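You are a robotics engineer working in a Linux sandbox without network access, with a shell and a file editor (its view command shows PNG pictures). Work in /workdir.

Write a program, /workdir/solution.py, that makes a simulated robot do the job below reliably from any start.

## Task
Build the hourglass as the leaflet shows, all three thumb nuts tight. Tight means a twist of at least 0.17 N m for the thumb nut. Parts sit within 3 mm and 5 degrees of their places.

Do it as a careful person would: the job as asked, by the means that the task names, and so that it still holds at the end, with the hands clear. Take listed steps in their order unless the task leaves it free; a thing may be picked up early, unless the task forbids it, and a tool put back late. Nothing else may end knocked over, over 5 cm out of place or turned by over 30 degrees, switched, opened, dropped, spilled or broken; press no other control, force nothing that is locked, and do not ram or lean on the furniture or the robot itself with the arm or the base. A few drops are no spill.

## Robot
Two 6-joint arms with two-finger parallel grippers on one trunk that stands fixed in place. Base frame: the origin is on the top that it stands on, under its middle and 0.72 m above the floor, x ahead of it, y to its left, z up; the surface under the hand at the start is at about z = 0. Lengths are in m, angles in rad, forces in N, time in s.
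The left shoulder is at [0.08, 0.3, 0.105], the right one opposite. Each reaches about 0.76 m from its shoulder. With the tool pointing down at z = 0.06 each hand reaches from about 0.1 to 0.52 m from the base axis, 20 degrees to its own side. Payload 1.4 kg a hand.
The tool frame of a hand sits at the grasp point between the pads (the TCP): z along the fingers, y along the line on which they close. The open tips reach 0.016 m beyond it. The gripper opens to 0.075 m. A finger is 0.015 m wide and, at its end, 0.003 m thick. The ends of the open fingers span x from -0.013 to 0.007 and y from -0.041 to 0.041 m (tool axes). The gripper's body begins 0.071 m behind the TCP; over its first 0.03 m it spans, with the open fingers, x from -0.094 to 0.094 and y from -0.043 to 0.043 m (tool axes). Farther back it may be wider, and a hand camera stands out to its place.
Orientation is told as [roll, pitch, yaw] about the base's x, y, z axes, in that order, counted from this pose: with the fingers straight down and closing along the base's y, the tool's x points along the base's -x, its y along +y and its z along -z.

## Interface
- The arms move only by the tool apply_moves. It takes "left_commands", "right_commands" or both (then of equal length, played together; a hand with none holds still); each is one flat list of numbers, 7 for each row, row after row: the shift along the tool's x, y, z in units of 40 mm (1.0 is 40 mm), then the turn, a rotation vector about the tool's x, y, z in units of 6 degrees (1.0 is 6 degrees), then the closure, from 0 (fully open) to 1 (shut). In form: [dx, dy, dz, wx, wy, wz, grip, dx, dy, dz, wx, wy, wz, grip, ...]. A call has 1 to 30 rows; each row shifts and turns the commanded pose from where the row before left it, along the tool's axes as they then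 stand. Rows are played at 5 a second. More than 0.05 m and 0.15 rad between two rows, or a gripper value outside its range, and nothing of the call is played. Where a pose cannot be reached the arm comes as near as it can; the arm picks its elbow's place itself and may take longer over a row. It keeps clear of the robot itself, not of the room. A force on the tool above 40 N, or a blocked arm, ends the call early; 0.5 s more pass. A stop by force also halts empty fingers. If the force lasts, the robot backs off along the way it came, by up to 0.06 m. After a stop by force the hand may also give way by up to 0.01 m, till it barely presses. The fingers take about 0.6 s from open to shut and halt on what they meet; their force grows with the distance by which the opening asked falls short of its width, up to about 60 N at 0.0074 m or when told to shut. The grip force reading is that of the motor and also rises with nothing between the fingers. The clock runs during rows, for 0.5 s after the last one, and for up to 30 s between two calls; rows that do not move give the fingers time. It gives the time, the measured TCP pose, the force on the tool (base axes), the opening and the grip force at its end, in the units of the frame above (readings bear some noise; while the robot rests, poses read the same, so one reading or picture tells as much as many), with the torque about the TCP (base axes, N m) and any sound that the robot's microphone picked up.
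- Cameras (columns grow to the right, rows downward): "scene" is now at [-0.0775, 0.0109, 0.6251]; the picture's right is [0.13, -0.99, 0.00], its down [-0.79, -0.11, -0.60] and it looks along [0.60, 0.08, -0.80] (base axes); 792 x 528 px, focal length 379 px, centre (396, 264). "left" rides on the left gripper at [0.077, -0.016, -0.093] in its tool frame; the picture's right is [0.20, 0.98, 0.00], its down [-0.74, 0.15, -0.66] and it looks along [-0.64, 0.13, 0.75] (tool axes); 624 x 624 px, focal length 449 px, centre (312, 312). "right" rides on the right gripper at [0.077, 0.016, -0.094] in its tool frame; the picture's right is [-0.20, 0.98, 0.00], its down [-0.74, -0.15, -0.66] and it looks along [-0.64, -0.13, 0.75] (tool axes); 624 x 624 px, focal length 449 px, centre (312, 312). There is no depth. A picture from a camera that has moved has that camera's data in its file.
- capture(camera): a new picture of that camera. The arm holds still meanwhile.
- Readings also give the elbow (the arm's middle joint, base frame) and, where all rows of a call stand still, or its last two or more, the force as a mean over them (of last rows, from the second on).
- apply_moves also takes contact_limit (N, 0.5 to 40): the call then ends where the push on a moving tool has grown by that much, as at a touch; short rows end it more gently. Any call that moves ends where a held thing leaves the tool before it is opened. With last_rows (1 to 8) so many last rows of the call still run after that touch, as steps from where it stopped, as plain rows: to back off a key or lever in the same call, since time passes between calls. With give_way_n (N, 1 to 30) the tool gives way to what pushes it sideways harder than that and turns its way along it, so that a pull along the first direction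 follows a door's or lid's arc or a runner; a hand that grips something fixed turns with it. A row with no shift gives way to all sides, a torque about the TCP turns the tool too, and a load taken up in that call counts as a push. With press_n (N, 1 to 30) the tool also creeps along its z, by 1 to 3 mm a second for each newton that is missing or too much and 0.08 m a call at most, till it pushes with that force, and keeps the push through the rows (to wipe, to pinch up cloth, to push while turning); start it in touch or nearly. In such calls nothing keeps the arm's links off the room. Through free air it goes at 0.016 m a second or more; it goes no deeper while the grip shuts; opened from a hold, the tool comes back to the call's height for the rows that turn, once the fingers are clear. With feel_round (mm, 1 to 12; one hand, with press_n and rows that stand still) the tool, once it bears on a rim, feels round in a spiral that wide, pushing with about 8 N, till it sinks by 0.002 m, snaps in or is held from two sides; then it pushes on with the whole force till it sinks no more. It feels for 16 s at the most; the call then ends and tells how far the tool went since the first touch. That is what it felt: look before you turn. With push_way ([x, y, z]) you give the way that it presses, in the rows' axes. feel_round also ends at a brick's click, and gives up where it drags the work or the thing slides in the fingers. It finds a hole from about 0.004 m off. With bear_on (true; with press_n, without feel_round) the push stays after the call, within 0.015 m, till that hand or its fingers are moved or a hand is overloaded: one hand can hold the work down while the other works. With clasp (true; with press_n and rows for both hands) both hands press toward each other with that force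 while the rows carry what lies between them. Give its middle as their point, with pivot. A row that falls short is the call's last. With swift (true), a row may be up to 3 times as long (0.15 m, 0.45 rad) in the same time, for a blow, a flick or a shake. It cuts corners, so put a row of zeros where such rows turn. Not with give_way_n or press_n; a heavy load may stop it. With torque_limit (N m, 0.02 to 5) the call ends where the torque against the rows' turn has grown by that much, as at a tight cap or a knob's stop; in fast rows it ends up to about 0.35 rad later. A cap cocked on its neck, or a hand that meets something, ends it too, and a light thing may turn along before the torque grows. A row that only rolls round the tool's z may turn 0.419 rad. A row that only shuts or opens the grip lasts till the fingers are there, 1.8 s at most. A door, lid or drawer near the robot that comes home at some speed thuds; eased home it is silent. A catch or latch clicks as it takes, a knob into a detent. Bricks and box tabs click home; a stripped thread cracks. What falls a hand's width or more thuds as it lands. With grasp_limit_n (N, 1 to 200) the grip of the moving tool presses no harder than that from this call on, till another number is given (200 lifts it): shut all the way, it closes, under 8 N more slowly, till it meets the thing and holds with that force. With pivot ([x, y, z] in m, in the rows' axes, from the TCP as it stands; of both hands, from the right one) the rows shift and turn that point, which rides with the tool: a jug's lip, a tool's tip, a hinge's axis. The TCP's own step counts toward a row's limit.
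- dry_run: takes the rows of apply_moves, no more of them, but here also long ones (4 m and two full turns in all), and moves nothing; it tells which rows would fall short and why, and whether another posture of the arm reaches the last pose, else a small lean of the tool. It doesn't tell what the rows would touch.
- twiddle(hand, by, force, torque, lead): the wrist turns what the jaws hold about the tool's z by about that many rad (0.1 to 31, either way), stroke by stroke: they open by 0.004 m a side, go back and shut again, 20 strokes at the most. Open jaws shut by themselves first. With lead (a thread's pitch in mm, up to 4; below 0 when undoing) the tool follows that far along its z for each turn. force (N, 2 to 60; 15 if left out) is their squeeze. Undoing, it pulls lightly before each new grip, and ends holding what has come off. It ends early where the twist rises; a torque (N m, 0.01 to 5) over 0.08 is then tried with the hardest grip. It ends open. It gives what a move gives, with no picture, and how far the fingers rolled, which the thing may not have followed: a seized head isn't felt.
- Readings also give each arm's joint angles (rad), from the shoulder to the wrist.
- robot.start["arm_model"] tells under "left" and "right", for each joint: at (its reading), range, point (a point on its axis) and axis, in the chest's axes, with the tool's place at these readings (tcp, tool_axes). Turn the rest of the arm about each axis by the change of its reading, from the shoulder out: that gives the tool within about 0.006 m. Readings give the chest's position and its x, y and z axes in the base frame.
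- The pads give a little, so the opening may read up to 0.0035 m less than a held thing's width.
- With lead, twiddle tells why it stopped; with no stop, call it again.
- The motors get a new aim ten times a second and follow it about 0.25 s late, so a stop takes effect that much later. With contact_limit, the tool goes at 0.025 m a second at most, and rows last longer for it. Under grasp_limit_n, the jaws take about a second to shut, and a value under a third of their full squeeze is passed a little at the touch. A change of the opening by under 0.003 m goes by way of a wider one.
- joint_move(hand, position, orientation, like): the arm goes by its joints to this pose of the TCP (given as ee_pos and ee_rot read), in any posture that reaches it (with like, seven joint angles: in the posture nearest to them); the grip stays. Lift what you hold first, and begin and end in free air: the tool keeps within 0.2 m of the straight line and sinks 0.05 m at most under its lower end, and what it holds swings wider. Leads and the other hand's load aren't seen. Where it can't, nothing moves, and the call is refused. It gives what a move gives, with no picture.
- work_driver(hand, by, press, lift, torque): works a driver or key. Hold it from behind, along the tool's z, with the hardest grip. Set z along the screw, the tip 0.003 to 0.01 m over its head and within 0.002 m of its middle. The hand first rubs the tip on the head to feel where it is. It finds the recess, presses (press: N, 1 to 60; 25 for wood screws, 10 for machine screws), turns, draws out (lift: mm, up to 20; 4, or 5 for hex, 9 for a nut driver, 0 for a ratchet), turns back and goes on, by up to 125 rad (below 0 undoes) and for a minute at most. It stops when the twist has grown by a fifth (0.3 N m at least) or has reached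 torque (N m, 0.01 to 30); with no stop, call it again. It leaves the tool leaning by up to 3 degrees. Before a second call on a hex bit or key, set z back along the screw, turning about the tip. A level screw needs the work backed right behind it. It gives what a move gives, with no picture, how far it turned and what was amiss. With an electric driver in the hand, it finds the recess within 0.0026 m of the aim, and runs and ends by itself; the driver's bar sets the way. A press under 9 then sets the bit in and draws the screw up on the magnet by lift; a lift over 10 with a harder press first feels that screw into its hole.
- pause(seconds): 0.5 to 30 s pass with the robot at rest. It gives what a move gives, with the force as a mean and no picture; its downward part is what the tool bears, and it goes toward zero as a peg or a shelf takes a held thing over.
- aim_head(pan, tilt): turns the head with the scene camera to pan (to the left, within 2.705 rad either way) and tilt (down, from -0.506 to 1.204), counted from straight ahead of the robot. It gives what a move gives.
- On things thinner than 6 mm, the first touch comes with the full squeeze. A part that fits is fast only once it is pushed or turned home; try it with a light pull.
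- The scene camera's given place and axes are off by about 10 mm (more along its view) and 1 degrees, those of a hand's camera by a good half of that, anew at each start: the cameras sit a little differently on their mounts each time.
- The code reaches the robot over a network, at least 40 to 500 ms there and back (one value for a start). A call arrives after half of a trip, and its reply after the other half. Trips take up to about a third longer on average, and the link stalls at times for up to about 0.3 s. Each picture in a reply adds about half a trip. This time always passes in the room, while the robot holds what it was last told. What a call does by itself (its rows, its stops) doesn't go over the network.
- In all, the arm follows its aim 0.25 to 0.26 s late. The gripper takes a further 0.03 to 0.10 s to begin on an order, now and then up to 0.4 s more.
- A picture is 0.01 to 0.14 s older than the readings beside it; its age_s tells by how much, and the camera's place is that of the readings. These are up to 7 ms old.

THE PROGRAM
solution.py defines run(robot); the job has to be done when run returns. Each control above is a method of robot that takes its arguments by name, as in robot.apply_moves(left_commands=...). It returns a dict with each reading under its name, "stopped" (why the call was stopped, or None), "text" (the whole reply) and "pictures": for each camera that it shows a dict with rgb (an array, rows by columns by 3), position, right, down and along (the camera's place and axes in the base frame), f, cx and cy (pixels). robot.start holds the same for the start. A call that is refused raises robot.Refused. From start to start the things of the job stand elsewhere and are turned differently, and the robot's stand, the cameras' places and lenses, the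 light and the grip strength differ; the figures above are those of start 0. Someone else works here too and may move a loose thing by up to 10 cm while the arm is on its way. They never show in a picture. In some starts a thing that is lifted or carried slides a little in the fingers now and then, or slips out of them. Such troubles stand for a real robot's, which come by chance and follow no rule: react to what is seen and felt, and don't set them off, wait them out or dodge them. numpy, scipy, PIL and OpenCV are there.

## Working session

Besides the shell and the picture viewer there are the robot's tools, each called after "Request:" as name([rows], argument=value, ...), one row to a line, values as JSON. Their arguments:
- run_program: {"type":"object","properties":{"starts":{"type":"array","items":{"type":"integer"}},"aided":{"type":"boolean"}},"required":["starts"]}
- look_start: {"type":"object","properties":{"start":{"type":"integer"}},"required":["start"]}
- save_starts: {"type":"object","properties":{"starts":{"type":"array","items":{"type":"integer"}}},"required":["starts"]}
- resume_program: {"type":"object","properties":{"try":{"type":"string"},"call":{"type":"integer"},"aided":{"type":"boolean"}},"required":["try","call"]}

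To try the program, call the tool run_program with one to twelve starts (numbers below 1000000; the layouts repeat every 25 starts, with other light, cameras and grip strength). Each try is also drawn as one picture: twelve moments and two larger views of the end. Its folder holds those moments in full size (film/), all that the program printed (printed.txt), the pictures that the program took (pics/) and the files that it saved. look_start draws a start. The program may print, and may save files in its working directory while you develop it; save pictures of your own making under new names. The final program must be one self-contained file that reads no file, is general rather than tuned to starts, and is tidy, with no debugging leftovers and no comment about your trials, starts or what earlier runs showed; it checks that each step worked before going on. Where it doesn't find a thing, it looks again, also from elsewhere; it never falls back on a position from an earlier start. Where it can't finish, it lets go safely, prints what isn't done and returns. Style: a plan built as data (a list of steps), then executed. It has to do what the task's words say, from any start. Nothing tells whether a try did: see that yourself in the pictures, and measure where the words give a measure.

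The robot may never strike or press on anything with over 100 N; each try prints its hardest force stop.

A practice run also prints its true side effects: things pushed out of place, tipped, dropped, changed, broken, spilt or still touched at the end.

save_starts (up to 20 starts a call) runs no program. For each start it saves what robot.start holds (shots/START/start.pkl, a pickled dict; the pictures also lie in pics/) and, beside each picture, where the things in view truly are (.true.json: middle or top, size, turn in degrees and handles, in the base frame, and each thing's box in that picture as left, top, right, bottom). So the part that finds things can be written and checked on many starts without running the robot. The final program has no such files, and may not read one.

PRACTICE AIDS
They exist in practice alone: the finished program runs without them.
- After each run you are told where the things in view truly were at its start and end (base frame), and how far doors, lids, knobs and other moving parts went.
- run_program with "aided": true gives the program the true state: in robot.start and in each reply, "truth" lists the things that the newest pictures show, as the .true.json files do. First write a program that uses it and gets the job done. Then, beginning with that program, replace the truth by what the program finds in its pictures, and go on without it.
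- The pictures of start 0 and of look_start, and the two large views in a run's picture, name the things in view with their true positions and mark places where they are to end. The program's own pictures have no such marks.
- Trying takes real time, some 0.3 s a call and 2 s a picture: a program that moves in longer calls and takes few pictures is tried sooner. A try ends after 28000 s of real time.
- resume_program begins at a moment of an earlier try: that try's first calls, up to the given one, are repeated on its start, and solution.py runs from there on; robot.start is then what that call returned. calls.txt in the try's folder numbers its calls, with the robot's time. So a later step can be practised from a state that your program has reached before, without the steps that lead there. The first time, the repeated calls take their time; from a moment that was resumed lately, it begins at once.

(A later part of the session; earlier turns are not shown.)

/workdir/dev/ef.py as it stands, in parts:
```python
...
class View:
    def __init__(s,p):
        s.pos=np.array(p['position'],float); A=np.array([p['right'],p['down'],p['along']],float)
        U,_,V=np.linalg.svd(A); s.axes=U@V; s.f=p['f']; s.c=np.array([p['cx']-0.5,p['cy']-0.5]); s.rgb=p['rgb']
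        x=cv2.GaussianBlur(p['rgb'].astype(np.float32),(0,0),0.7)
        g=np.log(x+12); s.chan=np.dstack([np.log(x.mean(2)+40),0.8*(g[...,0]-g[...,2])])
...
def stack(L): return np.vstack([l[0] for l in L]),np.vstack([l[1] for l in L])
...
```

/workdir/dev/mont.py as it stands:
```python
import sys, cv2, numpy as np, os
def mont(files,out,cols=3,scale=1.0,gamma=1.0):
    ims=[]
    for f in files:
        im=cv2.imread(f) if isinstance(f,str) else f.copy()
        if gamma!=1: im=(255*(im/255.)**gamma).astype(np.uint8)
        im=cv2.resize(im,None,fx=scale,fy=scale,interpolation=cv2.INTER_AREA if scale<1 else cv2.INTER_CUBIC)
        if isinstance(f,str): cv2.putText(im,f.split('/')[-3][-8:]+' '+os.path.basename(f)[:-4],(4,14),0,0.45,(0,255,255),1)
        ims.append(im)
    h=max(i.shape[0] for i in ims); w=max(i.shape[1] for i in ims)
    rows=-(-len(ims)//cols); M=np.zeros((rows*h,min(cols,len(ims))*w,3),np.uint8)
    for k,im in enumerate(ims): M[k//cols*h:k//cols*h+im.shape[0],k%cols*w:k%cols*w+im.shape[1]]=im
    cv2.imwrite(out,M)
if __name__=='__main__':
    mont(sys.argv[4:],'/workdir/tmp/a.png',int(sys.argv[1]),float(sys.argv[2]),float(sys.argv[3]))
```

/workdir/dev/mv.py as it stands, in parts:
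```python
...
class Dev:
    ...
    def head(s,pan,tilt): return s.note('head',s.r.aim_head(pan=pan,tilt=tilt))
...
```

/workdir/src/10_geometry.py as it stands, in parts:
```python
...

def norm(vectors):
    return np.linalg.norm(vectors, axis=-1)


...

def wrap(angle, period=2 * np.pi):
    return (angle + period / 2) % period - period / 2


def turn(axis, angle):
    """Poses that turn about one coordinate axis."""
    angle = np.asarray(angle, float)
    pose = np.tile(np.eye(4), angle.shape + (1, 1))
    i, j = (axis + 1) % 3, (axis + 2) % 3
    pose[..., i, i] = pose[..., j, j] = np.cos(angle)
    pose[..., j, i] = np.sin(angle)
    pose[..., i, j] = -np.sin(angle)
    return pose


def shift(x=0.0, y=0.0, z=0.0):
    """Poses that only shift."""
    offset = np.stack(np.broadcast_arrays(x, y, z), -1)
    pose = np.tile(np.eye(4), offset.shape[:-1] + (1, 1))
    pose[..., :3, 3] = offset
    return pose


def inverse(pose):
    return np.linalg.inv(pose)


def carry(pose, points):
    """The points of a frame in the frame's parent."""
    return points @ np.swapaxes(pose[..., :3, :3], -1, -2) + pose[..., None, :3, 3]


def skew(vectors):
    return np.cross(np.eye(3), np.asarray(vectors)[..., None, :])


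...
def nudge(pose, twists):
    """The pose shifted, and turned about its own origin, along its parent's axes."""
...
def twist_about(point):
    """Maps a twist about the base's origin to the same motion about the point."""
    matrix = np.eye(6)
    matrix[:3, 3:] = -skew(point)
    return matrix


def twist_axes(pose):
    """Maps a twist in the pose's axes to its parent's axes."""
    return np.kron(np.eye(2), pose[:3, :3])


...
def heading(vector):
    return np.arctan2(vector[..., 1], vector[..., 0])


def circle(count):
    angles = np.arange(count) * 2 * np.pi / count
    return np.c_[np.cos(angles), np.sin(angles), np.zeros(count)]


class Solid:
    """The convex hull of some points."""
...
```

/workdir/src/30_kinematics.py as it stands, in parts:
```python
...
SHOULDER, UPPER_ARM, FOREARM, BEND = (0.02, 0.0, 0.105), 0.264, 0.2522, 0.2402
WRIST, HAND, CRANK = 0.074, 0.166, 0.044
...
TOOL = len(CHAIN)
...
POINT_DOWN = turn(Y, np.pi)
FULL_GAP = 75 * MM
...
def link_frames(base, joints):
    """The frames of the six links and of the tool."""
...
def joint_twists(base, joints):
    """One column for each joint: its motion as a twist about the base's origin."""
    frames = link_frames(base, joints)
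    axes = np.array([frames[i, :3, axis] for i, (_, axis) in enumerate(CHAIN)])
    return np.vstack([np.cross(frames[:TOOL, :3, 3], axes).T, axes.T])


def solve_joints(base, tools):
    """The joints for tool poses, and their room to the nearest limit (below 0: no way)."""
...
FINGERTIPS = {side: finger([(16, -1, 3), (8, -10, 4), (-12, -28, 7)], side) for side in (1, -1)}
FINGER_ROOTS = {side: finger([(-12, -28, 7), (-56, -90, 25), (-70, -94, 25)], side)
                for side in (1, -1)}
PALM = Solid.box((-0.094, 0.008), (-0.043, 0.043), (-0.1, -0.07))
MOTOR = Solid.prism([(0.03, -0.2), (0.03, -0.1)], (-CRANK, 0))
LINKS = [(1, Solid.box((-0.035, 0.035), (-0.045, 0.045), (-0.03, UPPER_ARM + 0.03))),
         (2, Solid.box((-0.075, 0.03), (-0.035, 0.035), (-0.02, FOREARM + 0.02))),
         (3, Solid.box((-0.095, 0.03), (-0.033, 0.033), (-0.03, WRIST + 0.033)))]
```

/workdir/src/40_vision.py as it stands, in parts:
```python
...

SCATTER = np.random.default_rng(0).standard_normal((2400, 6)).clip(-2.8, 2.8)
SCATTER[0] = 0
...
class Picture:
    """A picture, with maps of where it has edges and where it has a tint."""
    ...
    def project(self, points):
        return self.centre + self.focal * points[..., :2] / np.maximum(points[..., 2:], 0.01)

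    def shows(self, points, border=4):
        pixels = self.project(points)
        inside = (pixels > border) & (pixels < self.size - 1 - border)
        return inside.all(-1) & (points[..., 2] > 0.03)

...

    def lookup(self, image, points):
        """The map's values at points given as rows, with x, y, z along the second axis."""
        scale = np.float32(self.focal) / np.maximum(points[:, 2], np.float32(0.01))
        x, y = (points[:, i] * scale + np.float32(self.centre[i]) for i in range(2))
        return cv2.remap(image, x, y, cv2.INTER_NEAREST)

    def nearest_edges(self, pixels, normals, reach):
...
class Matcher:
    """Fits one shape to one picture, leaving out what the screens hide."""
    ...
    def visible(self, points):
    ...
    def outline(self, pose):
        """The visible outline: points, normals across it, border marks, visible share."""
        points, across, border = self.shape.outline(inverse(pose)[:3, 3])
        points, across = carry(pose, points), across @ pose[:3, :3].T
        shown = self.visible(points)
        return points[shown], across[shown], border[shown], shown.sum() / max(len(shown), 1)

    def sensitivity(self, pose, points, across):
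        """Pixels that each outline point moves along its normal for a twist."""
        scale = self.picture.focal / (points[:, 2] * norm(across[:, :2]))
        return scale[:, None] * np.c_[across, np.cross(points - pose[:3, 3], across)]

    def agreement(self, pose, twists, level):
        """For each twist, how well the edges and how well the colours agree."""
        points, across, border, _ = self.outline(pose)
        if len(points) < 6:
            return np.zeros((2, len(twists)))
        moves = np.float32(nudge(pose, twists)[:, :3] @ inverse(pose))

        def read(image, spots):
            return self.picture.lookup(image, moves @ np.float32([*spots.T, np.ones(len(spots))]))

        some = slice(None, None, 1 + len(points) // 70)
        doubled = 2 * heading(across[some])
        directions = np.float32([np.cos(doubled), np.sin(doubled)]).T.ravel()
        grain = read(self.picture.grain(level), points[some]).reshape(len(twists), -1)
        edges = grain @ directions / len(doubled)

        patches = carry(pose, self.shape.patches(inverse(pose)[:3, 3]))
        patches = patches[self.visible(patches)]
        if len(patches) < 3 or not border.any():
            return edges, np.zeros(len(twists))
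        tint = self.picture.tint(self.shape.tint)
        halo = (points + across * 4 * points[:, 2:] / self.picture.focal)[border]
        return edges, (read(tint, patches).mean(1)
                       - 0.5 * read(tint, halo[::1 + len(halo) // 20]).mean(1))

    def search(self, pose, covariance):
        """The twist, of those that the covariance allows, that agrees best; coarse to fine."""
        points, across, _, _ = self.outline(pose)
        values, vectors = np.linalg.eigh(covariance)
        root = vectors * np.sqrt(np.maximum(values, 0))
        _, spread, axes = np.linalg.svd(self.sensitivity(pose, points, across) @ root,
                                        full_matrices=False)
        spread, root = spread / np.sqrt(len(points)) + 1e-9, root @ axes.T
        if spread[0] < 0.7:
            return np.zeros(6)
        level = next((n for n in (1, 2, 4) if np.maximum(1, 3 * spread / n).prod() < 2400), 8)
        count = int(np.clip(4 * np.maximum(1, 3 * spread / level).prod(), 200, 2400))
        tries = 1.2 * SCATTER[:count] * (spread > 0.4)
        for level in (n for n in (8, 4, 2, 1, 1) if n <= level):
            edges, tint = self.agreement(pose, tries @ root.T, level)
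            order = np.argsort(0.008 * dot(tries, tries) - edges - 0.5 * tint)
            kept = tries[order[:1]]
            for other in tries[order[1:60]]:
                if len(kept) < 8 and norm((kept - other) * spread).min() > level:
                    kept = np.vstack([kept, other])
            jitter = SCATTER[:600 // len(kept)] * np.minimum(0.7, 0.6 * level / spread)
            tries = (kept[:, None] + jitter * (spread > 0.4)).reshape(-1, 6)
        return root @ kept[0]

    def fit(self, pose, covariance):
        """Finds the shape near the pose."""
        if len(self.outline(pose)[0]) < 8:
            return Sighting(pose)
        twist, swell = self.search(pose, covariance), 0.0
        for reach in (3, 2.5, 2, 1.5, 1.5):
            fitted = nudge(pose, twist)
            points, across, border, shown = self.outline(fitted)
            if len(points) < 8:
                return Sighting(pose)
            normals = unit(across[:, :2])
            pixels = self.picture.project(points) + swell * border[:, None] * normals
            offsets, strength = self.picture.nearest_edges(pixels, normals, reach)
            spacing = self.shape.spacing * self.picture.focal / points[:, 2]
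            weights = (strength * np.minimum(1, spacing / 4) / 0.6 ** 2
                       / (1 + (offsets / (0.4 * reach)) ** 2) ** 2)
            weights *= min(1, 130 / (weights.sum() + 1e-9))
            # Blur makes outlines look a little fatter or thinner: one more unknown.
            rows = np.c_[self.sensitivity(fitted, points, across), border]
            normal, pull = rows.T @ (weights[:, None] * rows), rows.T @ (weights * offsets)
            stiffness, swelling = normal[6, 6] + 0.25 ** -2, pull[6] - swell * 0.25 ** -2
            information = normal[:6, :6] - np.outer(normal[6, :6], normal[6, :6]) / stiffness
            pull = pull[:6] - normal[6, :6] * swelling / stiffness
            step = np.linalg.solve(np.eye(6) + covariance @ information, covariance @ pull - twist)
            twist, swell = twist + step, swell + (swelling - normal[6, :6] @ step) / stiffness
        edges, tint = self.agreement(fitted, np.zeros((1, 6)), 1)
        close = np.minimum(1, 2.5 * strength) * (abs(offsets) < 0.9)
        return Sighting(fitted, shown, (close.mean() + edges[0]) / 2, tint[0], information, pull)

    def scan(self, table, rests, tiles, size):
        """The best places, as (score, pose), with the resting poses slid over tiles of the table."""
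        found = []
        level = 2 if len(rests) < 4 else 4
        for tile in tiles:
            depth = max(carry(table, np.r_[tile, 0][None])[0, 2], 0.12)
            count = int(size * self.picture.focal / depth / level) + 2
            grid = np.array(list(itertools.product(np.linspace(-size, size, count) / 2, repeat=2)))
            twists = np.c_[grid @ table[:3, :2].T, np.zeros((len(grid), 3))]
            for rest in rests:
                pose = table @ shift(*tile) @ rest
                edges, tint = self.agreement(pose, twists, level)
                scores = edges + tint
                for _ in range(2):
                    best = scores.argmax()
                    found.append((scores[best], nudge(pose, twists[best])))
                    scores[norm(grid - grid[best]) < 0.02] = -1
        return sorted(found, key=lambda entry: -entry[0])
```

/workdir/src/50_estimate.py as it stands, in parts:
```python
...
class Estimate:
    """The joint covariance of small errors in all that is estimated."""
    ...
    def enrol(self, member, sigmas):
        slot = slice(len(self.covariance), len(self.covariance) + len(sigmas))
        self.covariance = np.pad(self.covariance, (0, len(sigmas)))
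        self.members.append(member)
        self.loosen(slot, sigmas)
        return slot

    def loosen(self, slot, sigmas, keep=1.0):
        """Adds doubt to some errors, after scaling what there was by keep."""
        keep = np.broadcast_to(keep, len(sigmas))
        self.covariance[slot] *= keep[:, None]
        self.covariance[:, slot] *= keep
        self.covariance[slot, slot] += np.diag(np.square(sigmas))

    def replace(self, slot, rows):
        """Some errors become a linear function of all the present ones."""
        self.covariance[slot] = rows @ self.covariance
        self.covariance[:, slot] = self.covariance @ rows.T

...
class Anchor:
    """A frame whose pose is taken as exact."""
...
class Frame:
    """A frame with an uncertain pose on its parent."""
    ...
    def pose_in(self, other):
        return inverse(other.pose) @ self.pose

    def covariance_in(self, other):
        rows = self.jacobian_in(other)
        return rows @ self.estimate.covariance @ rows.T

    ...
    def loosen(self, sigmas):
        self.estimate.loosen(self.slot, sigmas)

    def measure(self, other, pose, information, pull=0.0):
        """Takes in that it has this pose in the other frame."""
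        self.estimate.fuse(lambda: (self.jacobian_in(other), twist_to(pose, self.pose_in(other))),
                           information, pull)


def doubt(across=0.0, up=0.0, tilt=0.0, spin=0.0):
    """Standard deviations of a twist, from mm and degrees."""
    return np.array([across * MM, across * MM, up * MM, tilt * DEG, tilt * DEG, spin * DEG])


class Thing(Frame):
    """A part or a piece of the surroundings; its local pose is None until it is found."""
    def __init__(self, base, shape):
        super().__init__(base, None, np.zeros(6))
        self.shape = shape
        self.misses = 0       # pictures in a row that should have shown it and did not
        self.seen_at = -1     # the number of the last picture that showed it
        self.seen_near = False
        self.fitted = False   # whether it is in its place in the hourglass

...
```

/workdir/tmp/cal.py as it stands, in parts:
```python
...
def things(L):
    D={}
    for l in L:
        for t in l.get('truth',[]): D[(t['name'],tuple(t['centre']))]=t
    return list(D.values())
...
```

```bash
cd /workdir; python3 - <<'E'
import re
s=open('src/40_vision.py').read()
a=s.index('    def scan(self')
s=s[:a]+'''    def scan(self, table, rests, tiles, size, level):
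        """Slides resting poses over tiles of the table; gives (score, pose, rest), best first."""
        found = []
        tint = self.picture.tint(self.shape.tint)
        reach = size / 2 + self.shape.radius
        block = np.array(list(itertools.product((-reach, reach), (-reach, reach), (0, 0.05))))
        for tile in tiles:
            corners = carry(table, block + [*tile, 0])
            pixels = self.picture.project(corners).clip(0, self.picture.size).astype(int)
            (left, top), (right, bottom) = pixels.min(0), pixels.max(0)
            if (tint[top:bottom, left:right] > 0.4).sum() < 12:
                continue
            count = int(size * self.picture.focal / max(corners[:, 2].mean(), 0.2) / level) + 2
            grid = np.array(list(itertools.product(np.linspace(-size, size, count) / 2, repeat=2)))
            twists = np.c_[grid @ table[:3, :2].T, np.zeros((len(grid), 3))]
            for rest in rests:
                pose = table @ shift(*tile) @ rest.pose
                scores = sum(self.agreement(pose, twists, level))
                for _ in range(2):
                    best = scores.argmax()
                    found.append((scores[best], nudge(pose, twists[best]), rest))
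                    scores[norm(grid - grid[best]) < 0.02] = -1
        return sorted(found, key=lambda entry: -entry[0])
'''
open('src/40_vision.py','w').write(s)
E
cat > src/60_arm.py <<'E'
# -------------------------------------------------------------------- arms

CAMERA_AXES = np.array([[0.203, 0.9792, 0], [-0.7384, 0.1531, -0.6567], [-0.6431, 0.1332, 0.7541]])
CAMERA_PLACES = {"left": (0.0773, -0.0161, -0.094), "right": (0.0775, 0.016, -0.0925)}
CAMERA_BODY = Solid.box((-0.016, 0.016), (-0.016, 0.016), (-0.026, 0.002))
LINK_MASSES = [(1, 1.3, (0, 0, UPPER_ARM / 2)), (2, 1.0, (0, 0, FOREARM / 2)),
               (3, 0.45, (0, 0, WRIST / 2)), (5, 0.9, (0.008, 0, 0.06))]
OFFSET_DOUBT = np.array([1.5, 1.8, 2.0, 2.2, 2.0, 2.5]) * DEG
SLACK_DOUBT = np.array([0.1, 0.12, 0.15, 0.2, 0.15, 0.2]) * DEG
FLEX = np.array([0, 0.05, 0.2, 0.3, 0.2, 0]) * DEG    # per N m
FLEX_DOUBT = np.array([0, 0.08, 0.25, 0.5, 0.4, 0.4]) * DEG


def orthonormal(matrix):
    left, _, right = np.linalg.svd(matrix)
    return left @ right


def camera_pose(position, axes):
    pose = shift(*position)
    pose[:3, :3] = orthonormal(np.array(axes, float).T)
    return pose


class Arm:
    """An arm: what its motors read, where it truly is, and what it was last told.

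    A true joint angle is the motor's plus a fixed offset, a slack that changes
    with the posture, and a flex that grows with the weight on the joint.
    """

    def __init__(self, estimate, side, reading):
        self.estimate, self.side = estimate, side
        self.sign = 1 if side == "left" else -1
        self.base = np.array([0.06, 0.3 * self.sign, 0.0])
        self.errors = np.array([np.zeros(6), np.zeros(6), FLEX])
        self.slot = estimate.enrol(self, np.r_[OFFSET_DOUBT, SLACK_DOUBT, FLEX_DOUBT])
        mirror = np.array([[1, self.sign, 1]])
        self.mount = camera_pose(CAMERA_PLACES[side], CAMERA_AXES * mirror * [[self.sign], [1], [1]])
        self.camera = Frame(self, self.mount, doubt(5.5, 5.5, 0.45, 0.45))
        self.held = None
        self.motors = None
        self.read(reading)
        self.command = self.tool_at(self.motors)
        self.closure = 1 - min(self.gap / FULL_GAP, 1)

    def tool_at(self, joints):
        return link_frames(self.base, joints)[..., TOOL, :, :]

    def solve(self, tools):
        return solve_joints(self.base, tools)

    def read(self, reading):
        roll, pitch, yaw = reading[self.side + "_ee_rot"]
        self.gap = reading[self.side + "_finger_gap"]
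        self.note(shift(*reading[self.side + "_ee_pos"])
                  @ turn(Z, yaw) @ turn(Y, pitch) @ turn(X, roll) @ POINT_DOWN)

    def note(self, tool):
        """Takes in the tool's pose as the motors tell it."""
        motors = self.solve(tool)[0]
        if self.motors is not None:
            keep = np.exp(-norm(motors - self.motors) / 0.8 - 0.002)
            self.estimate.loosen(slice(self.slot.start + 6, self.slot.start + 12),
                                 SLACK_DOUBT * np.sqrt(1 - keep ** 2), keep)
            self.errors[1] *= keep
        self.motors = motors
        self.torques = self.weight_torques(motors) + self.load_torques(motors)
        self.correct(np.zeros(18))

    def torques_of(self, joints, masses):
        frames, twists = link_frames(self.base, joints), joint_twists(self.base, joints)
        torques = np.zeros(6)
        for link, mass, centre in masses:
            point = (frames[link] @ shift(*centre))[:3, 3]
            torques[:link + 1] -= 9.81 * mass * (twist_about(point) @ twists)[2, :link + 1]
        return torques

    def weight_torques(self, joints):
        return self.torques_of(joints, LINK_MASSES)

    def load_torques(self, joints):
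        if self.held is None:
            return np.zeros(6)
        centre = (self.held.local @ shift(z=min(self.held.shape.height / 2, 0.05)))[:3, 3]
        return self.torques_of(joints, [(TOOL, self.held.shape.mass, centre)])

    def motors_for(self, joints):
        """The motor angles that give these true joint angles."""
        offset, slack, flex = self.errors
        return joints - offset - slack - flex * (self.weight_torques(joints)
                                                 + self.load_torques(joints))

    def correct(self, step):
        self.errors += step.reshape(3, 6)
        offset, slack, flex = self.errors
        self.joints = self.motors + offset + slack + flex * self.torques
        self.frames = link_frames(self.base, self.joints)
        self.pose = self.frames[TOOL]
        self.twists = joint_twists(self.base, self.joints)

    def jacobian(self):
        rows = np.zeros((6, len(self.estimate.covariance)))
        rows[:, self.slot] = np.c_[self.twists, self.twists, self.twists * self.torques]
        return rows

    def body(self, gap):
        """Its solids as (name, link, pose on the link, solid)."""
        parts = [("link", link, np.eye(4), solid) for link, solid in LINKS]
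        parts += [("palm", TOOL, np.eye(4), solid) for solid in (PALM, MOTOR)]
        parts.append(("camera", TOOL, self.camera.local, CAMERA_BODY))
        parts.append(("camera", TOOL, shift(0, self.mount[1, 3] / 2, 0), CAMERA_STALK))
        for side in (1, -1):
            aside = shift(y=side * gap / 2)
            parts += [("tip", TOOL, aside, FINGERTIPS[side]),
                      ("finger", TOOL, aside, FINGER_ROOTS[side])]
        return parts
E
cat >> src/30_kinematics.py <<'E'
CAMERA_STALK = Solid([[x + dx, y, z + dz] for x, z in ((-0.015, -0.125), (0.085, -0.112))
                      for y in (-0.014, 0.014) for dx, dz in ((0, -0.007), (0, 0.007))])
E
cat > src/70_world.py <<'E'
# ------------------------------------------------------------------- world

INVENTORY = [FOOT, TOP, LEAFLET, BOARD, PLANT, BULB] + 3 * [COLUMN, COLLAR, NUT] + 2 * [CORK]
SCENERY = (LEAFLET, BOARD, PLANT)
WALL_BEHIND_LEAFLET = 0.21
TILE = 0.08


@dataclass
class Rest:
    """A way in which a shape can rest on the table, and how exactly it does."""
    pose: np.ndarray
    sigmas: np.ndarray


def upright_rests(shape):
    if shape in (BULB, COLUMN):
        return [Rest(shift(z=BOARD_HEIGHT * (shape is COLUMN)), doubt(0, 5, 0.2))]
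    period, count = {FOOT: (120, 20), TOP: (120, 15), LEAFLET: (360, 60),
                     BOARD: (180, 24)}.get(shape, (0, 1))
    return [Rest(turn(Z, i * period * DEG / count), doubt(0, 0.1, 0.05, period / count))
            for i in range(count)]


def fallen_rests(shape):
    """Lying on its side; the bulb may also lean, and a nut may lie on its dome."""
    if shape not in (BULB, COLUMN, COLLAR, NUT):
        return []
    pivot = 0.03 if shape is BULB else shape.height / 2
    yaws = np.arange(0, 360 if shape in (BULB, NUT) else 180, 12 if shape.height > 0.1 else 20)
    tilts = {BULB: [(90, 2), (50, 12)]}.get(shape, [(90, 2)])
    rests = [Rest(shift(z=shape.radius) @ turn(Z, yaw * DEG) @ turn(Y, tilt * DEG) @ shift(z=-pivot),
                  doubt(0, 2 + spread / 4, spread, 8))
             for yaw in yaws for tilt, spread in tilts]
    if shape is NUT:
        rests.append(Rest(shift(z=shape.height) @ POINT_DOWN, doubt(0, 1, 10)))
    return rests


class World:
    """The robot, the things about it, and what its cameras tell of them."""

    def __init__(self, robot):
        self.robot = robot
        self.estimate = Estimate()
        self.base, self.head = Anchor(self.estimate), Anchor(self.estimate)
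        self.arms = {side: Arm(self.estimate, side, robot.start) for side in ("left", "right")}
        self.cameras = {side: arm.camera for side, arm in self.arms.items()}
        self.cameras["scene"] = Frame(self.head, np.eye(4), doubt(7, 14, 0.7, 0.7))
        self.things = [Thing(self.base, shape) for shape in INVENTORY]
        self.foot, self.top, self.leaflet, self.board, self.plant, self.bulb = self.things[:6]
        self.table_tones = {}
        self.pictures = 0
        self.eye = self.picture = None

    def all_of(self, shape):
        return [thing for thing in self.things if thing.shape is shape]

    def found(self):
        return [thing for thing in self.things if thing.found]

    def look(self, eye):
        """Takes a picture and refines all that it shows."""
        self.take_in(eye, self.robot.capture(camera=eye)["pictures"][eye])

    def take_in(self, eye, shot):
        told = camera_pose(shot["position"], [shot["right"], shot["down"], shot["along"]])
        if eye == "scene":
            self.head.pose = told
        else:
            self.arms[eye].note(told @ inverse(self.arms[eye].mount))
        self.eye, self.picture = eye, Picture(shot)
        self.pictures += 1
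        self.learn_table_tone()
        for thing in self.found():
            self.observe(thing)
        self.picture.maps.clear()

    @property
    def camera(self):
        return self.cameras[self.eye]

    def learn_table_tone(self):
        spots = np.array(list(itertools.product(np.arange(0.1, 0.55, 0.02),
                                                np.arange(-0.55, 0.55, 0.02), [0])))
        spots = carry(inverse(self.camera.pose), spots)
        spots = spots[self.matcher(None).visible(spots)]
        tones = self.table_tones.setdefault(self.eye, [])
        if len(spots) > 60:
            x, y = self.picture.project(spots).astype(int).T
            tone = self.picture.tone[y, x]
            tone = tone[(tone[:, 2] > 4.2) & (tone[:, 0] > -0.3)]
            if len(tone) > 30:
                tones.append(np.median(tone[tone[:, 0] <= np.median(tone[:, 0]) + 0.02], axis=0))
        self.picture.table_tone = np.median(tones or [[-0.1, -0.03, 4.8]], axis=0)

    def matcher(self, shape, but=None):
        """A matcher for the last picture that knows what stands in the way."""
        screens = [(solid, thing.pose, 0.3 * MM) for thing in self.found() if thing is not but
                   for solid in thing.shape.solids]
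        for side, arm in self.arms.items():
            own = side == self.eye
            screens += [(solid, arm.frames[link] @ local, 0.5 * MM if own else 10 * MM)
                        for name, link, local, solid in arm.body(arm.gap)
                        if not own or name in ("tip", "finger", "palm")]
        camera = self.camera.pose
        intos = [inverse(pose) @ camera for _, pose, _ in screens]
        return Matcher(self.picture, shape,
                       [(solid, into, (solid.centre - into[:3, 3]) @ into[:3, :3], margin)
                        for (solid, _, margin), into in zip(screens, intos)])

    def observe(self, thing):
        """Fits the thing to the last picture; gives whether it was there, or None if hidden."""
        pose = thing.pose_in(self.camera)
        ends = carry(pose, np.outer([0, 0.5, 1], [0, 0, thing.shape.height]))
        if not self.picture.shows(ends, -100).any():
            return None
        covariance = thing.covariance_in(self.camera)
        sighting = self.matcher(thing.shape, thing).fit(pose, covariance + self.model_doubt(thing))
        if self.convincing(thing.shape, sighting):
            self.accept(thing, sighting)
            return True
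        if sighting.shown < 0.6:
            return None
        thing.misses += 1
        return False

    @staticmethod
    def model_doubt(thing):
        rough = thing.shape in SCENERY
        return np.diag(np.square(doubt(4, 4, 1.5, 1.5) if rough else doubt(0.15, 0.15, 0.1, 0.1)))

    @staticmethod
    def convincing(shape, sighting):
        least_tint = -1 if shape in (FOOT, TOP, BULB) else 0.1
        return sighting.shown > 0.25 and sighting.support > 0.5 and sighting.tint > least_tint

    def accept(self, thing, sighting):
        soften = np.linalg.inv(np.eye(6) + sighting.information @ self.model_doubt(thing))
        thing.measure(self.camera, sighting.pose, soften @ sighting.information,
                      soften @ sighting.pull)
        thing.misses, thing.seen_at = 0, self.pictures
        thing.seen_near |= self.eye != "scene"

    def in_reach(self, spots):
        """Which places of the table could hold a part."""
        near = np.min([norm(spots[:, :2] - arm.base[:2]) for arm in self.arms.values()], 0)
        inside = (near < 0.85) & (spots[:, 0] > -0.12)
        if self.leaflet.found:
            front = self.leaflet.pose
            inside &= (spots[:, :2] - front[:2, 3]) @ front[:2, 1] > -WALL_BEHIND_LEAFLET - 0.03
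        return inside

    def is_taken(self, shape, pose):
        """Whether something else is known to be where this would be."""
        middle = (pose @ shift(z=min(shape.height / 2, 0.03)))[:3, 3]
        robot = [(arm.base, 0.075) for arm in self.arms.values()] + [(np.zeros(3), 0.06)]
        if any(norm(middle[:2] - centre[:2]) < radius for centre, radius in robot):
            return True
        for thing in self.found():
            local = carry(inverse(thing.pose), middle[None])[0]
            if thing.shape is BOARD:
                if shape in (CORK, TOP, FOOT) and (abs(local[:2]) < [0.09, 0.07]).all():
                    return True
            elif shape not in SCENERY:
                balls = thing.shape.balls
                room = 0.5 * min(shape.radius, 0.06)
                if (norm(balls[:, :3] - local) < balls[:, 3] + room).any():
                    return True
        return False

    def discover(self, shape, fallen=False, around=None):
        """Searches the last picture for things of this shape that are not found yet."""
        wanted = [thing for thing in self.all_of(shape) if not thing.found]
        rests = fallen_rests(shape) if fallen else upright_rests(shape)
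        if not wanted or not rests:
            return
        camera = self.camera.pose
        table = inverse(camera)
        tiles = np.array(list(itertools.product(np.arange(-0.08, 0.9, TILE),
                                                np.arange(-1.0, 1.0, TILE), [0])))
        useful = self.in_reach(tiles) & self.picture.shows(carry(table, tiles), -40)
        if around is not None:
            useful &= norm(tiles[:, :2] - around[:2]) < 0.2
        sightings = []
        for pose, rest in self.candidates(shape, rests, table, tiles[useful, :2]):
            sigmas = twist_axes(table) * (rest.sigmas + doubt(5, 3, 0.7))
            sighting = self.matcher(shape).fit(pose, sigmas @ sigmas.T)
            if self.convincing(shape, sighting) and sighting.shown > 0.45:
                sightings.append((self.merit(shape, sighting), sighting, rest))
        for merit, sighting, rest in sorted(sightings, key=lambda entry: -entry[0]):
            pose = self.camera.pose @ sighting.pose
            if wanted and merit > 0 and not self.is_taken(shape, pose):
                yaw = heading(pose[:3, 2]) - heading(rest.pose[:3, 2]) if fallen else 0.0
                level = turn(Z, yaw) @ rest.pose
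                if rest.sigmas[5] and not fallen:
                    level = turn(Z, heading(pose[:3, 0]))
                level[:2, 3] = pose[:2, 3]
                thing = wanted.pop(0)
                thing.put(self.base, level, rest.sigmas * [1, 1, 1, 1, 1, 3] + doubt(50))
                thing.seen_near = False
                self.accept(thing, sighting)

    def candidates(self, shape, rests, table, tiles):
        """A few promising (pose, rest) for the shape, well apart from each other."""
        matcher = Matcher(self.picture, shape)
        if shape in (FOOT, TOP):
            discs = Matcher(self.picture, DISC).scan(table, upright_rests(DISC), tiles, TILE, 2)
            tiles = [(inverse(table) @ pose)[:2, 3] for _, pose, _ in discs[:6]]
            scored = matcher.scan(table, rests, tiles, 0.012, 2)
        else:
            level = 8 if shape is LEAFLET else 4 if len(rests) > 1 else 2
            scored = matcher.scan(table, rests, tiles, TILE, level)
        screened, chosen = self.matcher(shape), []
        for score, pose, rest in scored[:150]:
            ends = carry(pose, np.outer([0.2, 0.8], [0, 0, shape.height]))
            if (score > 0.2 and len(chosen) < 10
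                    and all(norm(ends - other).max() > 0.012 for _, _, other in chosen)
                    and screened.visible(ends).any()
                    and not self.is_taken(shape, inverse(table) @ pose)):
                chosen.append((pose, rest, ends))
        return [(pose, rest) for pose, rest, _ in chosen]

    @staticmethod
    def merit(shape, sighting):
        """Above 0 for a sighting that is good enough to believe with no other evidence."""
        return sighting.support + 0.5 * sighting.tint - (0.6 if shape is BULB else 0.7)
E
cat > dev/build.py <<'E'
import glob, sys, os, shutil
def source(): return '\n\n'.join(open(f).read().rstrip('\n')+'\n' for f in sorted(glob.glob('/workdir/src/*.py')))
def module():
    open('/workdir/build/hg.py','w').write(source()); sys.path.insert(0,'/workdir/build'); import hg; return hg
E
cat > dev/draw.py <<'E'
import numpy as np, cv2
def overlay(hg,w,hand=False,scale=1):
    im=np.clip(w.picture.rgb[:,:,::-1],0,255); im=(255*(im/255)**0.8).astype(np.uint8)
    im=cv2.resize(im,None,fx=scale,fy=scale,interpolation=cv2.INTER_CUBIC)
    def dots(P,col):
        for q in w.picture.project(P):
            if abs(q).max()<3000: cv2.circle(im,tuple(int(round(((x+.5)*scale-.5)*8)) for x in q),6,col,-1,cv2.LINE_AA,3)
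    for t in w.found():
        P=w.matcher(t.shape,t).outline(t.pose_in(w.camera))[0]
        dots(P,(0,255,0) if t.seen_at==w.pictures else (0,0,255))
    if hand:
        C=hg.inverse(w.camera.pose)
        for arm in w.arms.values():
            for name,link,local,s in arm.body(arm.gap):
                P=hg.carry(C@arm.frames[link]@local,s.corners)
                if P[:,2].min()>0.02: cv2.polylines(im,[cv2.convexHull(((w.picture.project(P)+.5)*scale).astype(np.int32))],True,(255,128,0),1)
    return im
E
cat > tmp/t1.py <<'E'
import sys; sys.path.insert(0,'/workdir/dev')
import build, pickle, json, time, numpy as np, glob
from draw import overlay; from mont import mont
hg=build.module(); np.set_printoptions(precision=3,suppress=True,linewidth=200)
class R: pass
ims=[]; V=int(sys.argv[1])
for k in sys.argv[2:]:
    r=R(); r.start=pickle.load(open(f'shots/{k}/start.pkl','rb')); w=hg.World(r); t0=time.process_time()
    T=json.load(open(f'shots/{k}/pics/000_scene.true.json'))['things']
    w.take_in('scene',r.start['pictures']['scene']); tt=[]
    if V:
        def merit(shape,s,m=hg.World.merit):
            p=(w.camera.pose@s.pose)[:3,3]; d=min([np.linalg.norm(p[:2]-t['centre'][:2]) for t in T if t['name']==shape.name]+[9])
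            print('  ',shape.name,p,'d %.3f shown %.2f sup %.2f tint %.2f'%(d,s.shown,s.support,s.tint)); return m(shape,s)
        w.merit=merit
    for s in [hg.FOOT,hg.TOP,hg.LEAFLET,hg.BOARD,hg.COLUMN,hg.BULB,hg.CORK,hg.COLLAR,hg.NUT]:
        t=time.process_time(); w.discover(s); tt.append(time.process_time()-t)
    out=[]
    for t in w.found():
        c=t.middle; D=[np.linalg.norm(c[:2]-x['centre'][:2]) for x in T if x['name']==t.shape.name]
        out.append('%s:%.0f'%(t.shape.name.split()[-1][:4],1000*min(D+[.999])))
    print(k,' '.join(out),'| MISS',[x['name'].split()[-1] for x in T if 'box' in x and not any(t.shape.name==x['name'] and np.linalg.norm(t.middle[:2]-x['centre'][:2])<.08 for t in w.found())],np.round(tt,1) if V else round(sum(tt),1))
    ims.append(overlay(hg,w,True))
mont(ims[:4],'tmp/a.png',2,1)
E
export OMP_NUM_THREADS=1; python3 tmp/t1.py 1 0 | cut -c1-250; python3 tmp/t1.py 0 1 17 22 7
```

```text
   marble foot [ 0.347  0.203 -0.003] d 0.015 shown 1.00 sup 0.83 tint 0.41
   leaflet [0.487 0.032 0.005] d 0.098 shown 0.92 sup 0.71 tint 0.63
   leaflet [0.47  0.02  0.008] d 0.102 shown 0.86 sup 0.62 tint 0.60
   leaflet [0.459 0.    0.008] d 0.102 shown 0.82 sup 0.61 tint 0.43
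   parts board [ 0.094  0.578 -0.001] d 0.538 shown 1.00 sup 0.60 tint 0.40
   parts board [0.155 0.639 0.   ] d 0.517 shown 1.00 sup 0.56 tint 0.36
   parts board [0.027 0.538 0.002] d 0.584 shown 0.73 sup 0.72 tint 0.45
   parts board [ 0.126  0.639 -0.001] d 0.540 shown 0.70 sup 0.86 tint 0.35
   parts board [ 0.065  0.578 -0.001] d 0.564 shown 0.73 sup 0.82 tint 0.42
   parts board [ 0.01   0.522 -0.   ] d 0.595 shown 0.75 sup 0.86 tint 0.38
   parts board [0.187 0.7   0.   ] d 0.530 shown 0.67 sup 0.82 tint 0.30
   parts board [-0.089  0.422  0.001] d 0.671 shown 0.52 sup 0.93 tint 0.23
   parts board [0.081 0.564 0.002] d 0.544 shown 1.00 sup 0.57 tint 0.39
   parts board [ 0.192  0.677 -0.001] d 0.511 shown 0.95 sup 0.55 tint 0.33
   glass bulb [ 0.591  0.218 -0.001] d 0.006 shown 0.99 sup 0.61 tint 0.76
   glass bulb [0.574 0.213 0.013] d 0.019 shown 0.99 sup 0.61 tint 0.73
   cork ring [0.158 0.255 0.   ] d 0.005 shown 1.00 sup 0.93 tint 0.56
   cork ring [ 0.547  0.168 -0.001] d 0.006 shown 1.00 sup 0.89 tint 0.43
   brass collar [0.132 0.073 0.   ] d 0.004 shown 1.00 sup 0.89 tint 0.77
   brass collar [0.249 0.06  0.   ] d 0.005 shown 1.00 sup 0.87 tint 0.65
   brass collar [0.256 0.124 0.   ] d 0.004 shown 1.00 sup 0.88 tint 0.65
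   brass collar [0.131 0.073 0.002] d 0.004 shown 1.00 sup 0.89 tint 0.78
   brass collar [0.254 0.124 0.004] d 0.004 shown 1.00 sup 0.89 tint 0.66
   thumb nut [0.183 0.132 0.001] d 0.005 shown 1.00 sup 0.81 tint 0.54
   thumb nut [0.386 0.03  0.001] d 0.005 shown 1.00 sup 0.85 tint 0.52
   thumb nut [ 0.493  0.103 -0.001] d 0.010 shown 1.00 sup 0.64 tint 0.54
   thumb nut [0.158 0.254 0.   ] d 0.129 shown 0.58 sup 0.78 tint 0.32
   thumb nut [ 0.291 -0.032  0.   ] d 0.111 shown 1.00 sup 0.62 tint 0.21
0 foot:5 leaf:99 boar:594 bulb:6 coll:5 nut:5 coll:4 nut:5 coll:5 nut:129 ring:5 ring:6 | MISS ['top', 'column', 'nut', 'board', 'leaflet', 'plant'] [ 1.6  1.4 31.7 11.5  0.8  1.3  0.8  0.7  1. ]
1 foot:5 top:5 leaf:86 boar:999 bulb:4 colu:3 coll:2 nut:5 colu:2 coll:2 nut:3 colu:4 coll:4 nut:5 ring:2 | MISS ['ring', 'leaflet'] 59.6
17 foot:9 top:10 leaf:92 boar:999 colu:9 coll:10 nut:11 colu:11 coll:9 nut:11 colu:9 coll:10 nut:11 ring:10 ring:11 | MISS ['bulb', 'leaflet'] 52.8
22 top:11 boar:999 bulb:6 colu:10 coll:11 nut:9 colu:11 coll:11 nut:398 colu:10 coll:12 nut:9 ring:11 ring:444 | MISS ['foot', 'ring', 'nut', 'plant'] 34.5
7 foot:4 top:4 leaf:999 boar:6 colu:8 coll:2 nut:2 colu:6 coll:4 nut:3 colu:8 coll:5 nut:2 ring:5 ring:6 | MISS ['bulb', 'plant'] 34.1
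```

View /workdir/tmp/a.png

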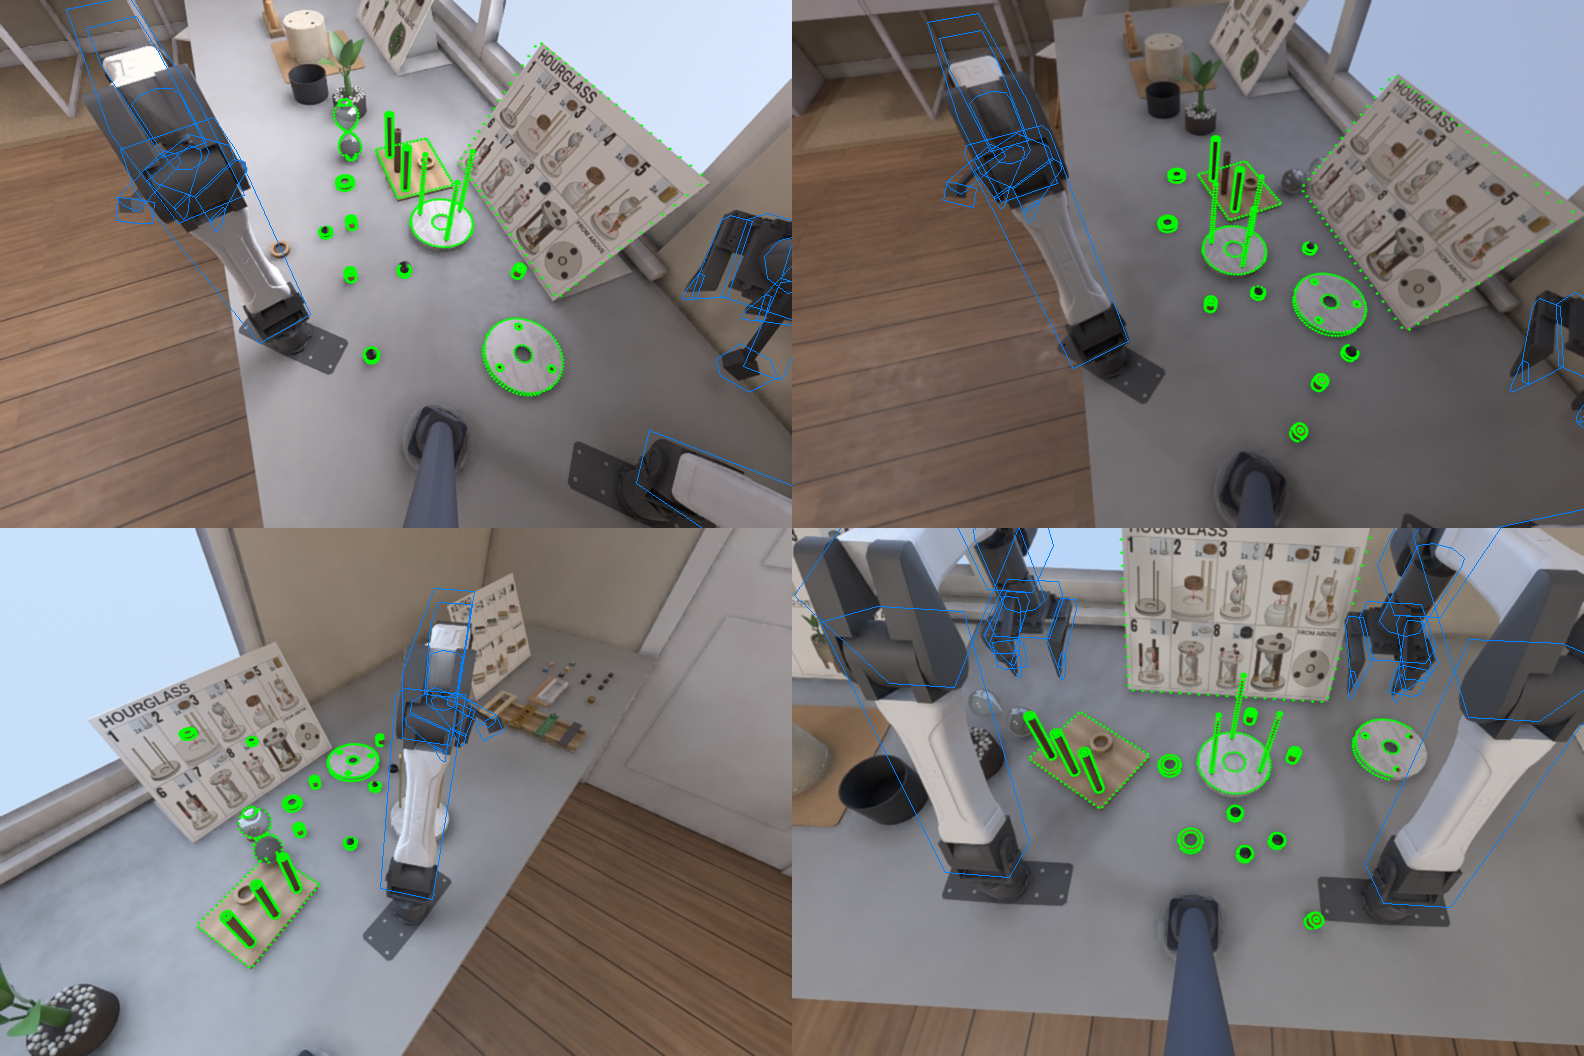

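```bash
cd /workdir; python3 - <<'E'
s=open('src/10_geometry.py').read()
s=s.replace('''def norm(vectors):
    return np.linalg.norm(vectors, axis=-1)
''','''def norm(vectors):
    return np.sqrt(np.square(vectors).sum(-1))
''').replace('''def wrap(angle''','''def cross(a, b):
    return a[..., [1, 2, 0]] * b[..., [2, 0, 1]] - a[..., [2, 0, 1]] * b[..., [1, 2, 0]]


def wrap(angle''').replace('np.cross(np.eye(3)','cross(np.eye(3)')
s=s.replace('''    offset = np.stack(np.broadcast_arrays(x, y, z), -1)
    pose = np.tile(np.eye(4), offset.shape[:-1] + (1, 1))
    pose[..., :3, 3] = offset
''','''    pose = np.zeros(np.broadcast(x, y, z).shape + (4, 4)) + np.eye(4)
    pose[..., 0, 3], pose[..., 1, 3], pose[..., 2, 3] = x, y, z
''').replace('pose = np.tile(np.eye(4), angle.shape + (1, 1))','pose = np.zeros(angle.shape + (4, 4)) + np.eye(4)')
open('src/10_geometry.py','w').write(s)
for f in('20_shapes','30_kinematics','40_vision'):
    s=open(f'src/{f}.py').read().replace('np.cross(','cross('); open(f'src/{f}.py','w').write(s)
s=open('src/40_vision.py').read()
s=s.replace('''    def agreement(self, pose, twists, level):
        """For each twist, how well the edges and how well the colours agree."""
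        points, across, border, _ = self.outline(pose)
        if len(points) < 6:
            return np.zeros((2, len(twists)))
        moves = np.float32(nudge(pose, twists)[:, :3] @ inverse(pose))

        def read(image, spots):
            return self.picture.lookup(image, moves @ np.float32([*spots.T, np.ones(len(spots))]))
''','''    def agreement(self, pose, moves, level):
        """For each move of the shape, how well the edges and how well the colours agree."""
        points, across, border, _ = self.outline(pose)
        if len(points) < 6:
            return np.zeros((2, len(moves)))
        rows = np.float32(moves[:, :3]).transpose(1, 0, 2).reshape(-1, 4)

        def read(image, spots):
            moved = rows @ np.float32([*spots.T, np.ones(len(spots))])
            return self.picture.lookup(image, *moved.reshape(3, len(moves), -1))
''').replace("reshape(len(twists), -1)","reshape(len(moves), -1)").replace("return edges, np.zeros(len(twists))","return edges, np.zeros(len(moves))")
s=s.replace('''    def lookup(self, image, points):
        """The map's values at points given as rows, with x, y, z along the second axis."""
        scale = np.float32(self.focal) / np.maximum(points[:, 2], np.float32(0.01))
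        x, y = (points[:, i] * scale + np.float32(self.centre[i]) for i in range(2))
        return cv2.remap(image, x, y, cv2.INTER_NEAREST)
''','''    def lookup(self, image, x, y, z):
        """A map's values where these points appear."""
        scale, centre = np.float32(self.focal) / np.maximum(z, 0.01), np.float32(self.centre)
        return cv2.remap(image, x * scale + centre[0], y * scale + centre[1], cv2.INTER_NEAREST)
''')
s=s.replace("self.agreement(pose, tries @ root.T, level)","self.agreement(pose, nudge(pose, tries @ root.T) @ inverse(pose), level)")
s=s.replace("self.agreement(fitted, np.zeros((1, 6)), 1)","self.agreement(fitted, np.eye(4)[None], 1)")
s=s.replace('''            if (tint[top:bottom, left:right] > 0.4).sum() < 12:
                continue
''','''            if size >= TILE and (tint[top:bottom, left:right] > 0.4).sum() < 12:
                continue
''').replace('''            twists = np.c_[grid @ table[:3, :2].T, np.zeros((len(grid), 3))]
''','''            moves = shift(*table[:3, :2] @ grid.T)
''').replace("self.agreement(pose, twists, level))","self.agreement(pose, moves, level))").replace("nudge(pose, twists[best]), rest","moves[best] @ pose, rest")
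s=s.replace("SCATTER = ","TILE = 0.08\nSCATTER = ",1)
open('src/40_vision.py','w').write(s)
s=open('src/70_world.py').read().replace("TILE = 0.08\n","")
s=s.replace('''        tiles = np.array(list(itertools.product(np.arange(-0.08, 0.9, TILE),
                                                np.arange(-1.0, 1.0, TILE), [0])))
''','''        size = 3 * TILE if shape is LEAFLET else TILE
        tiles = np.array(list(itertools.product(np.arange(-0.08, 0.9, size),
                                                np.arange(-0.96, 1.0, size), [0])))
''').replace("tiles[useful, :2]):","tiles[useful, :2], size):").replace("rests, table, tiles):","rests, table, tiles, size):").replace("tiles, TILE, level)","tiles, size, level)").replace("tiles, TILE, 2)","tiles, size, 2)")
s=s.replace('''    period, count = {FOOT: (120, 20), TOP: (120, 15), LEAFLET: (360, 60),
                     BOARD: (180, 24)}.get(shape, (0, 1))
''','''    period, count = {FOOT: (120, 20), TOP: (120, 15), LEAFLET: (180, 40),
                     BOARD: (180, 18)}.get(shape, (0, 1))
''').replace("useful &= norm(tiles[:, :2] - around[:2]) < 0.2","useful &= norm(tiles[:, :2] - around[:2]) < 0.16")
open('src/70_world.py','w').write(s)
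s=open('tmp/t1.py').read().replace("hg.LEAFLET,hg.BOARD,hg.COLUMN","hg.LEAFLET,hg.COLUMN,hg.BOARD").replace("w.discover(s);","w.discover(s,around=np.median([c.middle for c in w.all_of(hg.COLUMN) if c.found] or [[9,9,9]],0) if s is hg.BOARD else None);")
open('tmp/t1.py','w').write(s)
E
cat > tmp/t2.py <<'E'
import sys; sys.path.insert(0,'/workdir/dev')
import build, pickle, json, time, numpy as np, cv2
from mont import mont
hg=build.module(); np.set_printoptions(precision=3,suppress=True,linewidth=200)
A=pickle.load(open('tmp/poses.pkl','rb')); ims=[]
for i in (0,3):
    run,l,(pos,ax)=A[i]; p=l['pictures']['left']; C=hg.camera_pose(pos,ax); P=hg.Picture(p)
    L=hg.shift(0.54,-0.042,0)@hg.turn(2,np.radians(45))@hg.shift(y=.0965)
    a,b=np.meshgrid(np.arange(-.24,.24,.0006),np.arange(.33,-.03,-.0006)); t=np.arctan2(.135,.265)
    X=hg.carry(hg.inverse(C)@L,np.c_[-a.ravel(),-b.ravel()*np.sin(t),b.ravel()*np.cos(t)])
    uv=P.project(X).reshape(*a.shape,2).astype(np.float32); im=cv2.remap(p['rgb'][:,:,::-1],uv[...,0],uv[...,1],1)
    cv2.rectangle(im,(50,55),(750,550),(0,0,255),1); ims.append(im)
mont(ims,'tmp/a.png',2,1,.8)
E
export OMP_NUM_THREADS=1; python3 tmp/t1.py 1 22 | cut -c1-250 | grep -v -E 'collar|column|cork'; python3 tmp/t2.py
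```

```text
   marble top [ 0.416 -0.513 -0.001] d 0.018 shown 1.00 sup 0.84 tint 0.00
   leaflet [ 0.51  -0.311  0.005] d 0.818 shown 1.00 sup 0.89 tint 0.33
   leaflet [ 0.511 -0.312  0.005] d 0.818 shown 1.00 sup 0.90 tint 0.32
   leaflet [ 0.513 -0.312  0.003] d 0.818 shown 1.00 sup 0.89 tint 0.27
   leaflet [ 0.523 -0.325 -0.002] d 0.830 shown 1.00 sup 0.71 tint 0.26
   leaflet [0.719 0.101 0.001] d 0.412 shown 0.47 sup 0.72 tint 0.15
   parts board [ 0.277 -0.118 -0.004] d 9.000 shown 0.94 sup 0.83 tint 0.80
   parts board [ 0.272 -0.095 -0.001] d 9.000 shown 0.94 sup 0.55 tint 0.60
   thumb nut [ 0.235 -0.322  0.   ] d 0.016 shown 1.00 sup 0.67 tint 0.65
   thumb nut [ 0.314 -0.488  0.   ] d 0.009 shown 1.00 sup 0.81 tint 0.71
   thumb nut [ 0.012 -0.968 -0.   ] d 0.506 shown 1.00 sup 0.53 tint 0.40
22 top:10 leaf:821 boar:999 colu:9 coll:11 nut:8 colu:10 coll:10 nut:15 colu:9 coll:9 nut:506 ring:10 ring:11 | MISS ['foot', 'bulb', 'nut', 'plant'] [0.9 0.8 2.7 0.7 1.1 0.8 0.6 0.5 0.7]
```

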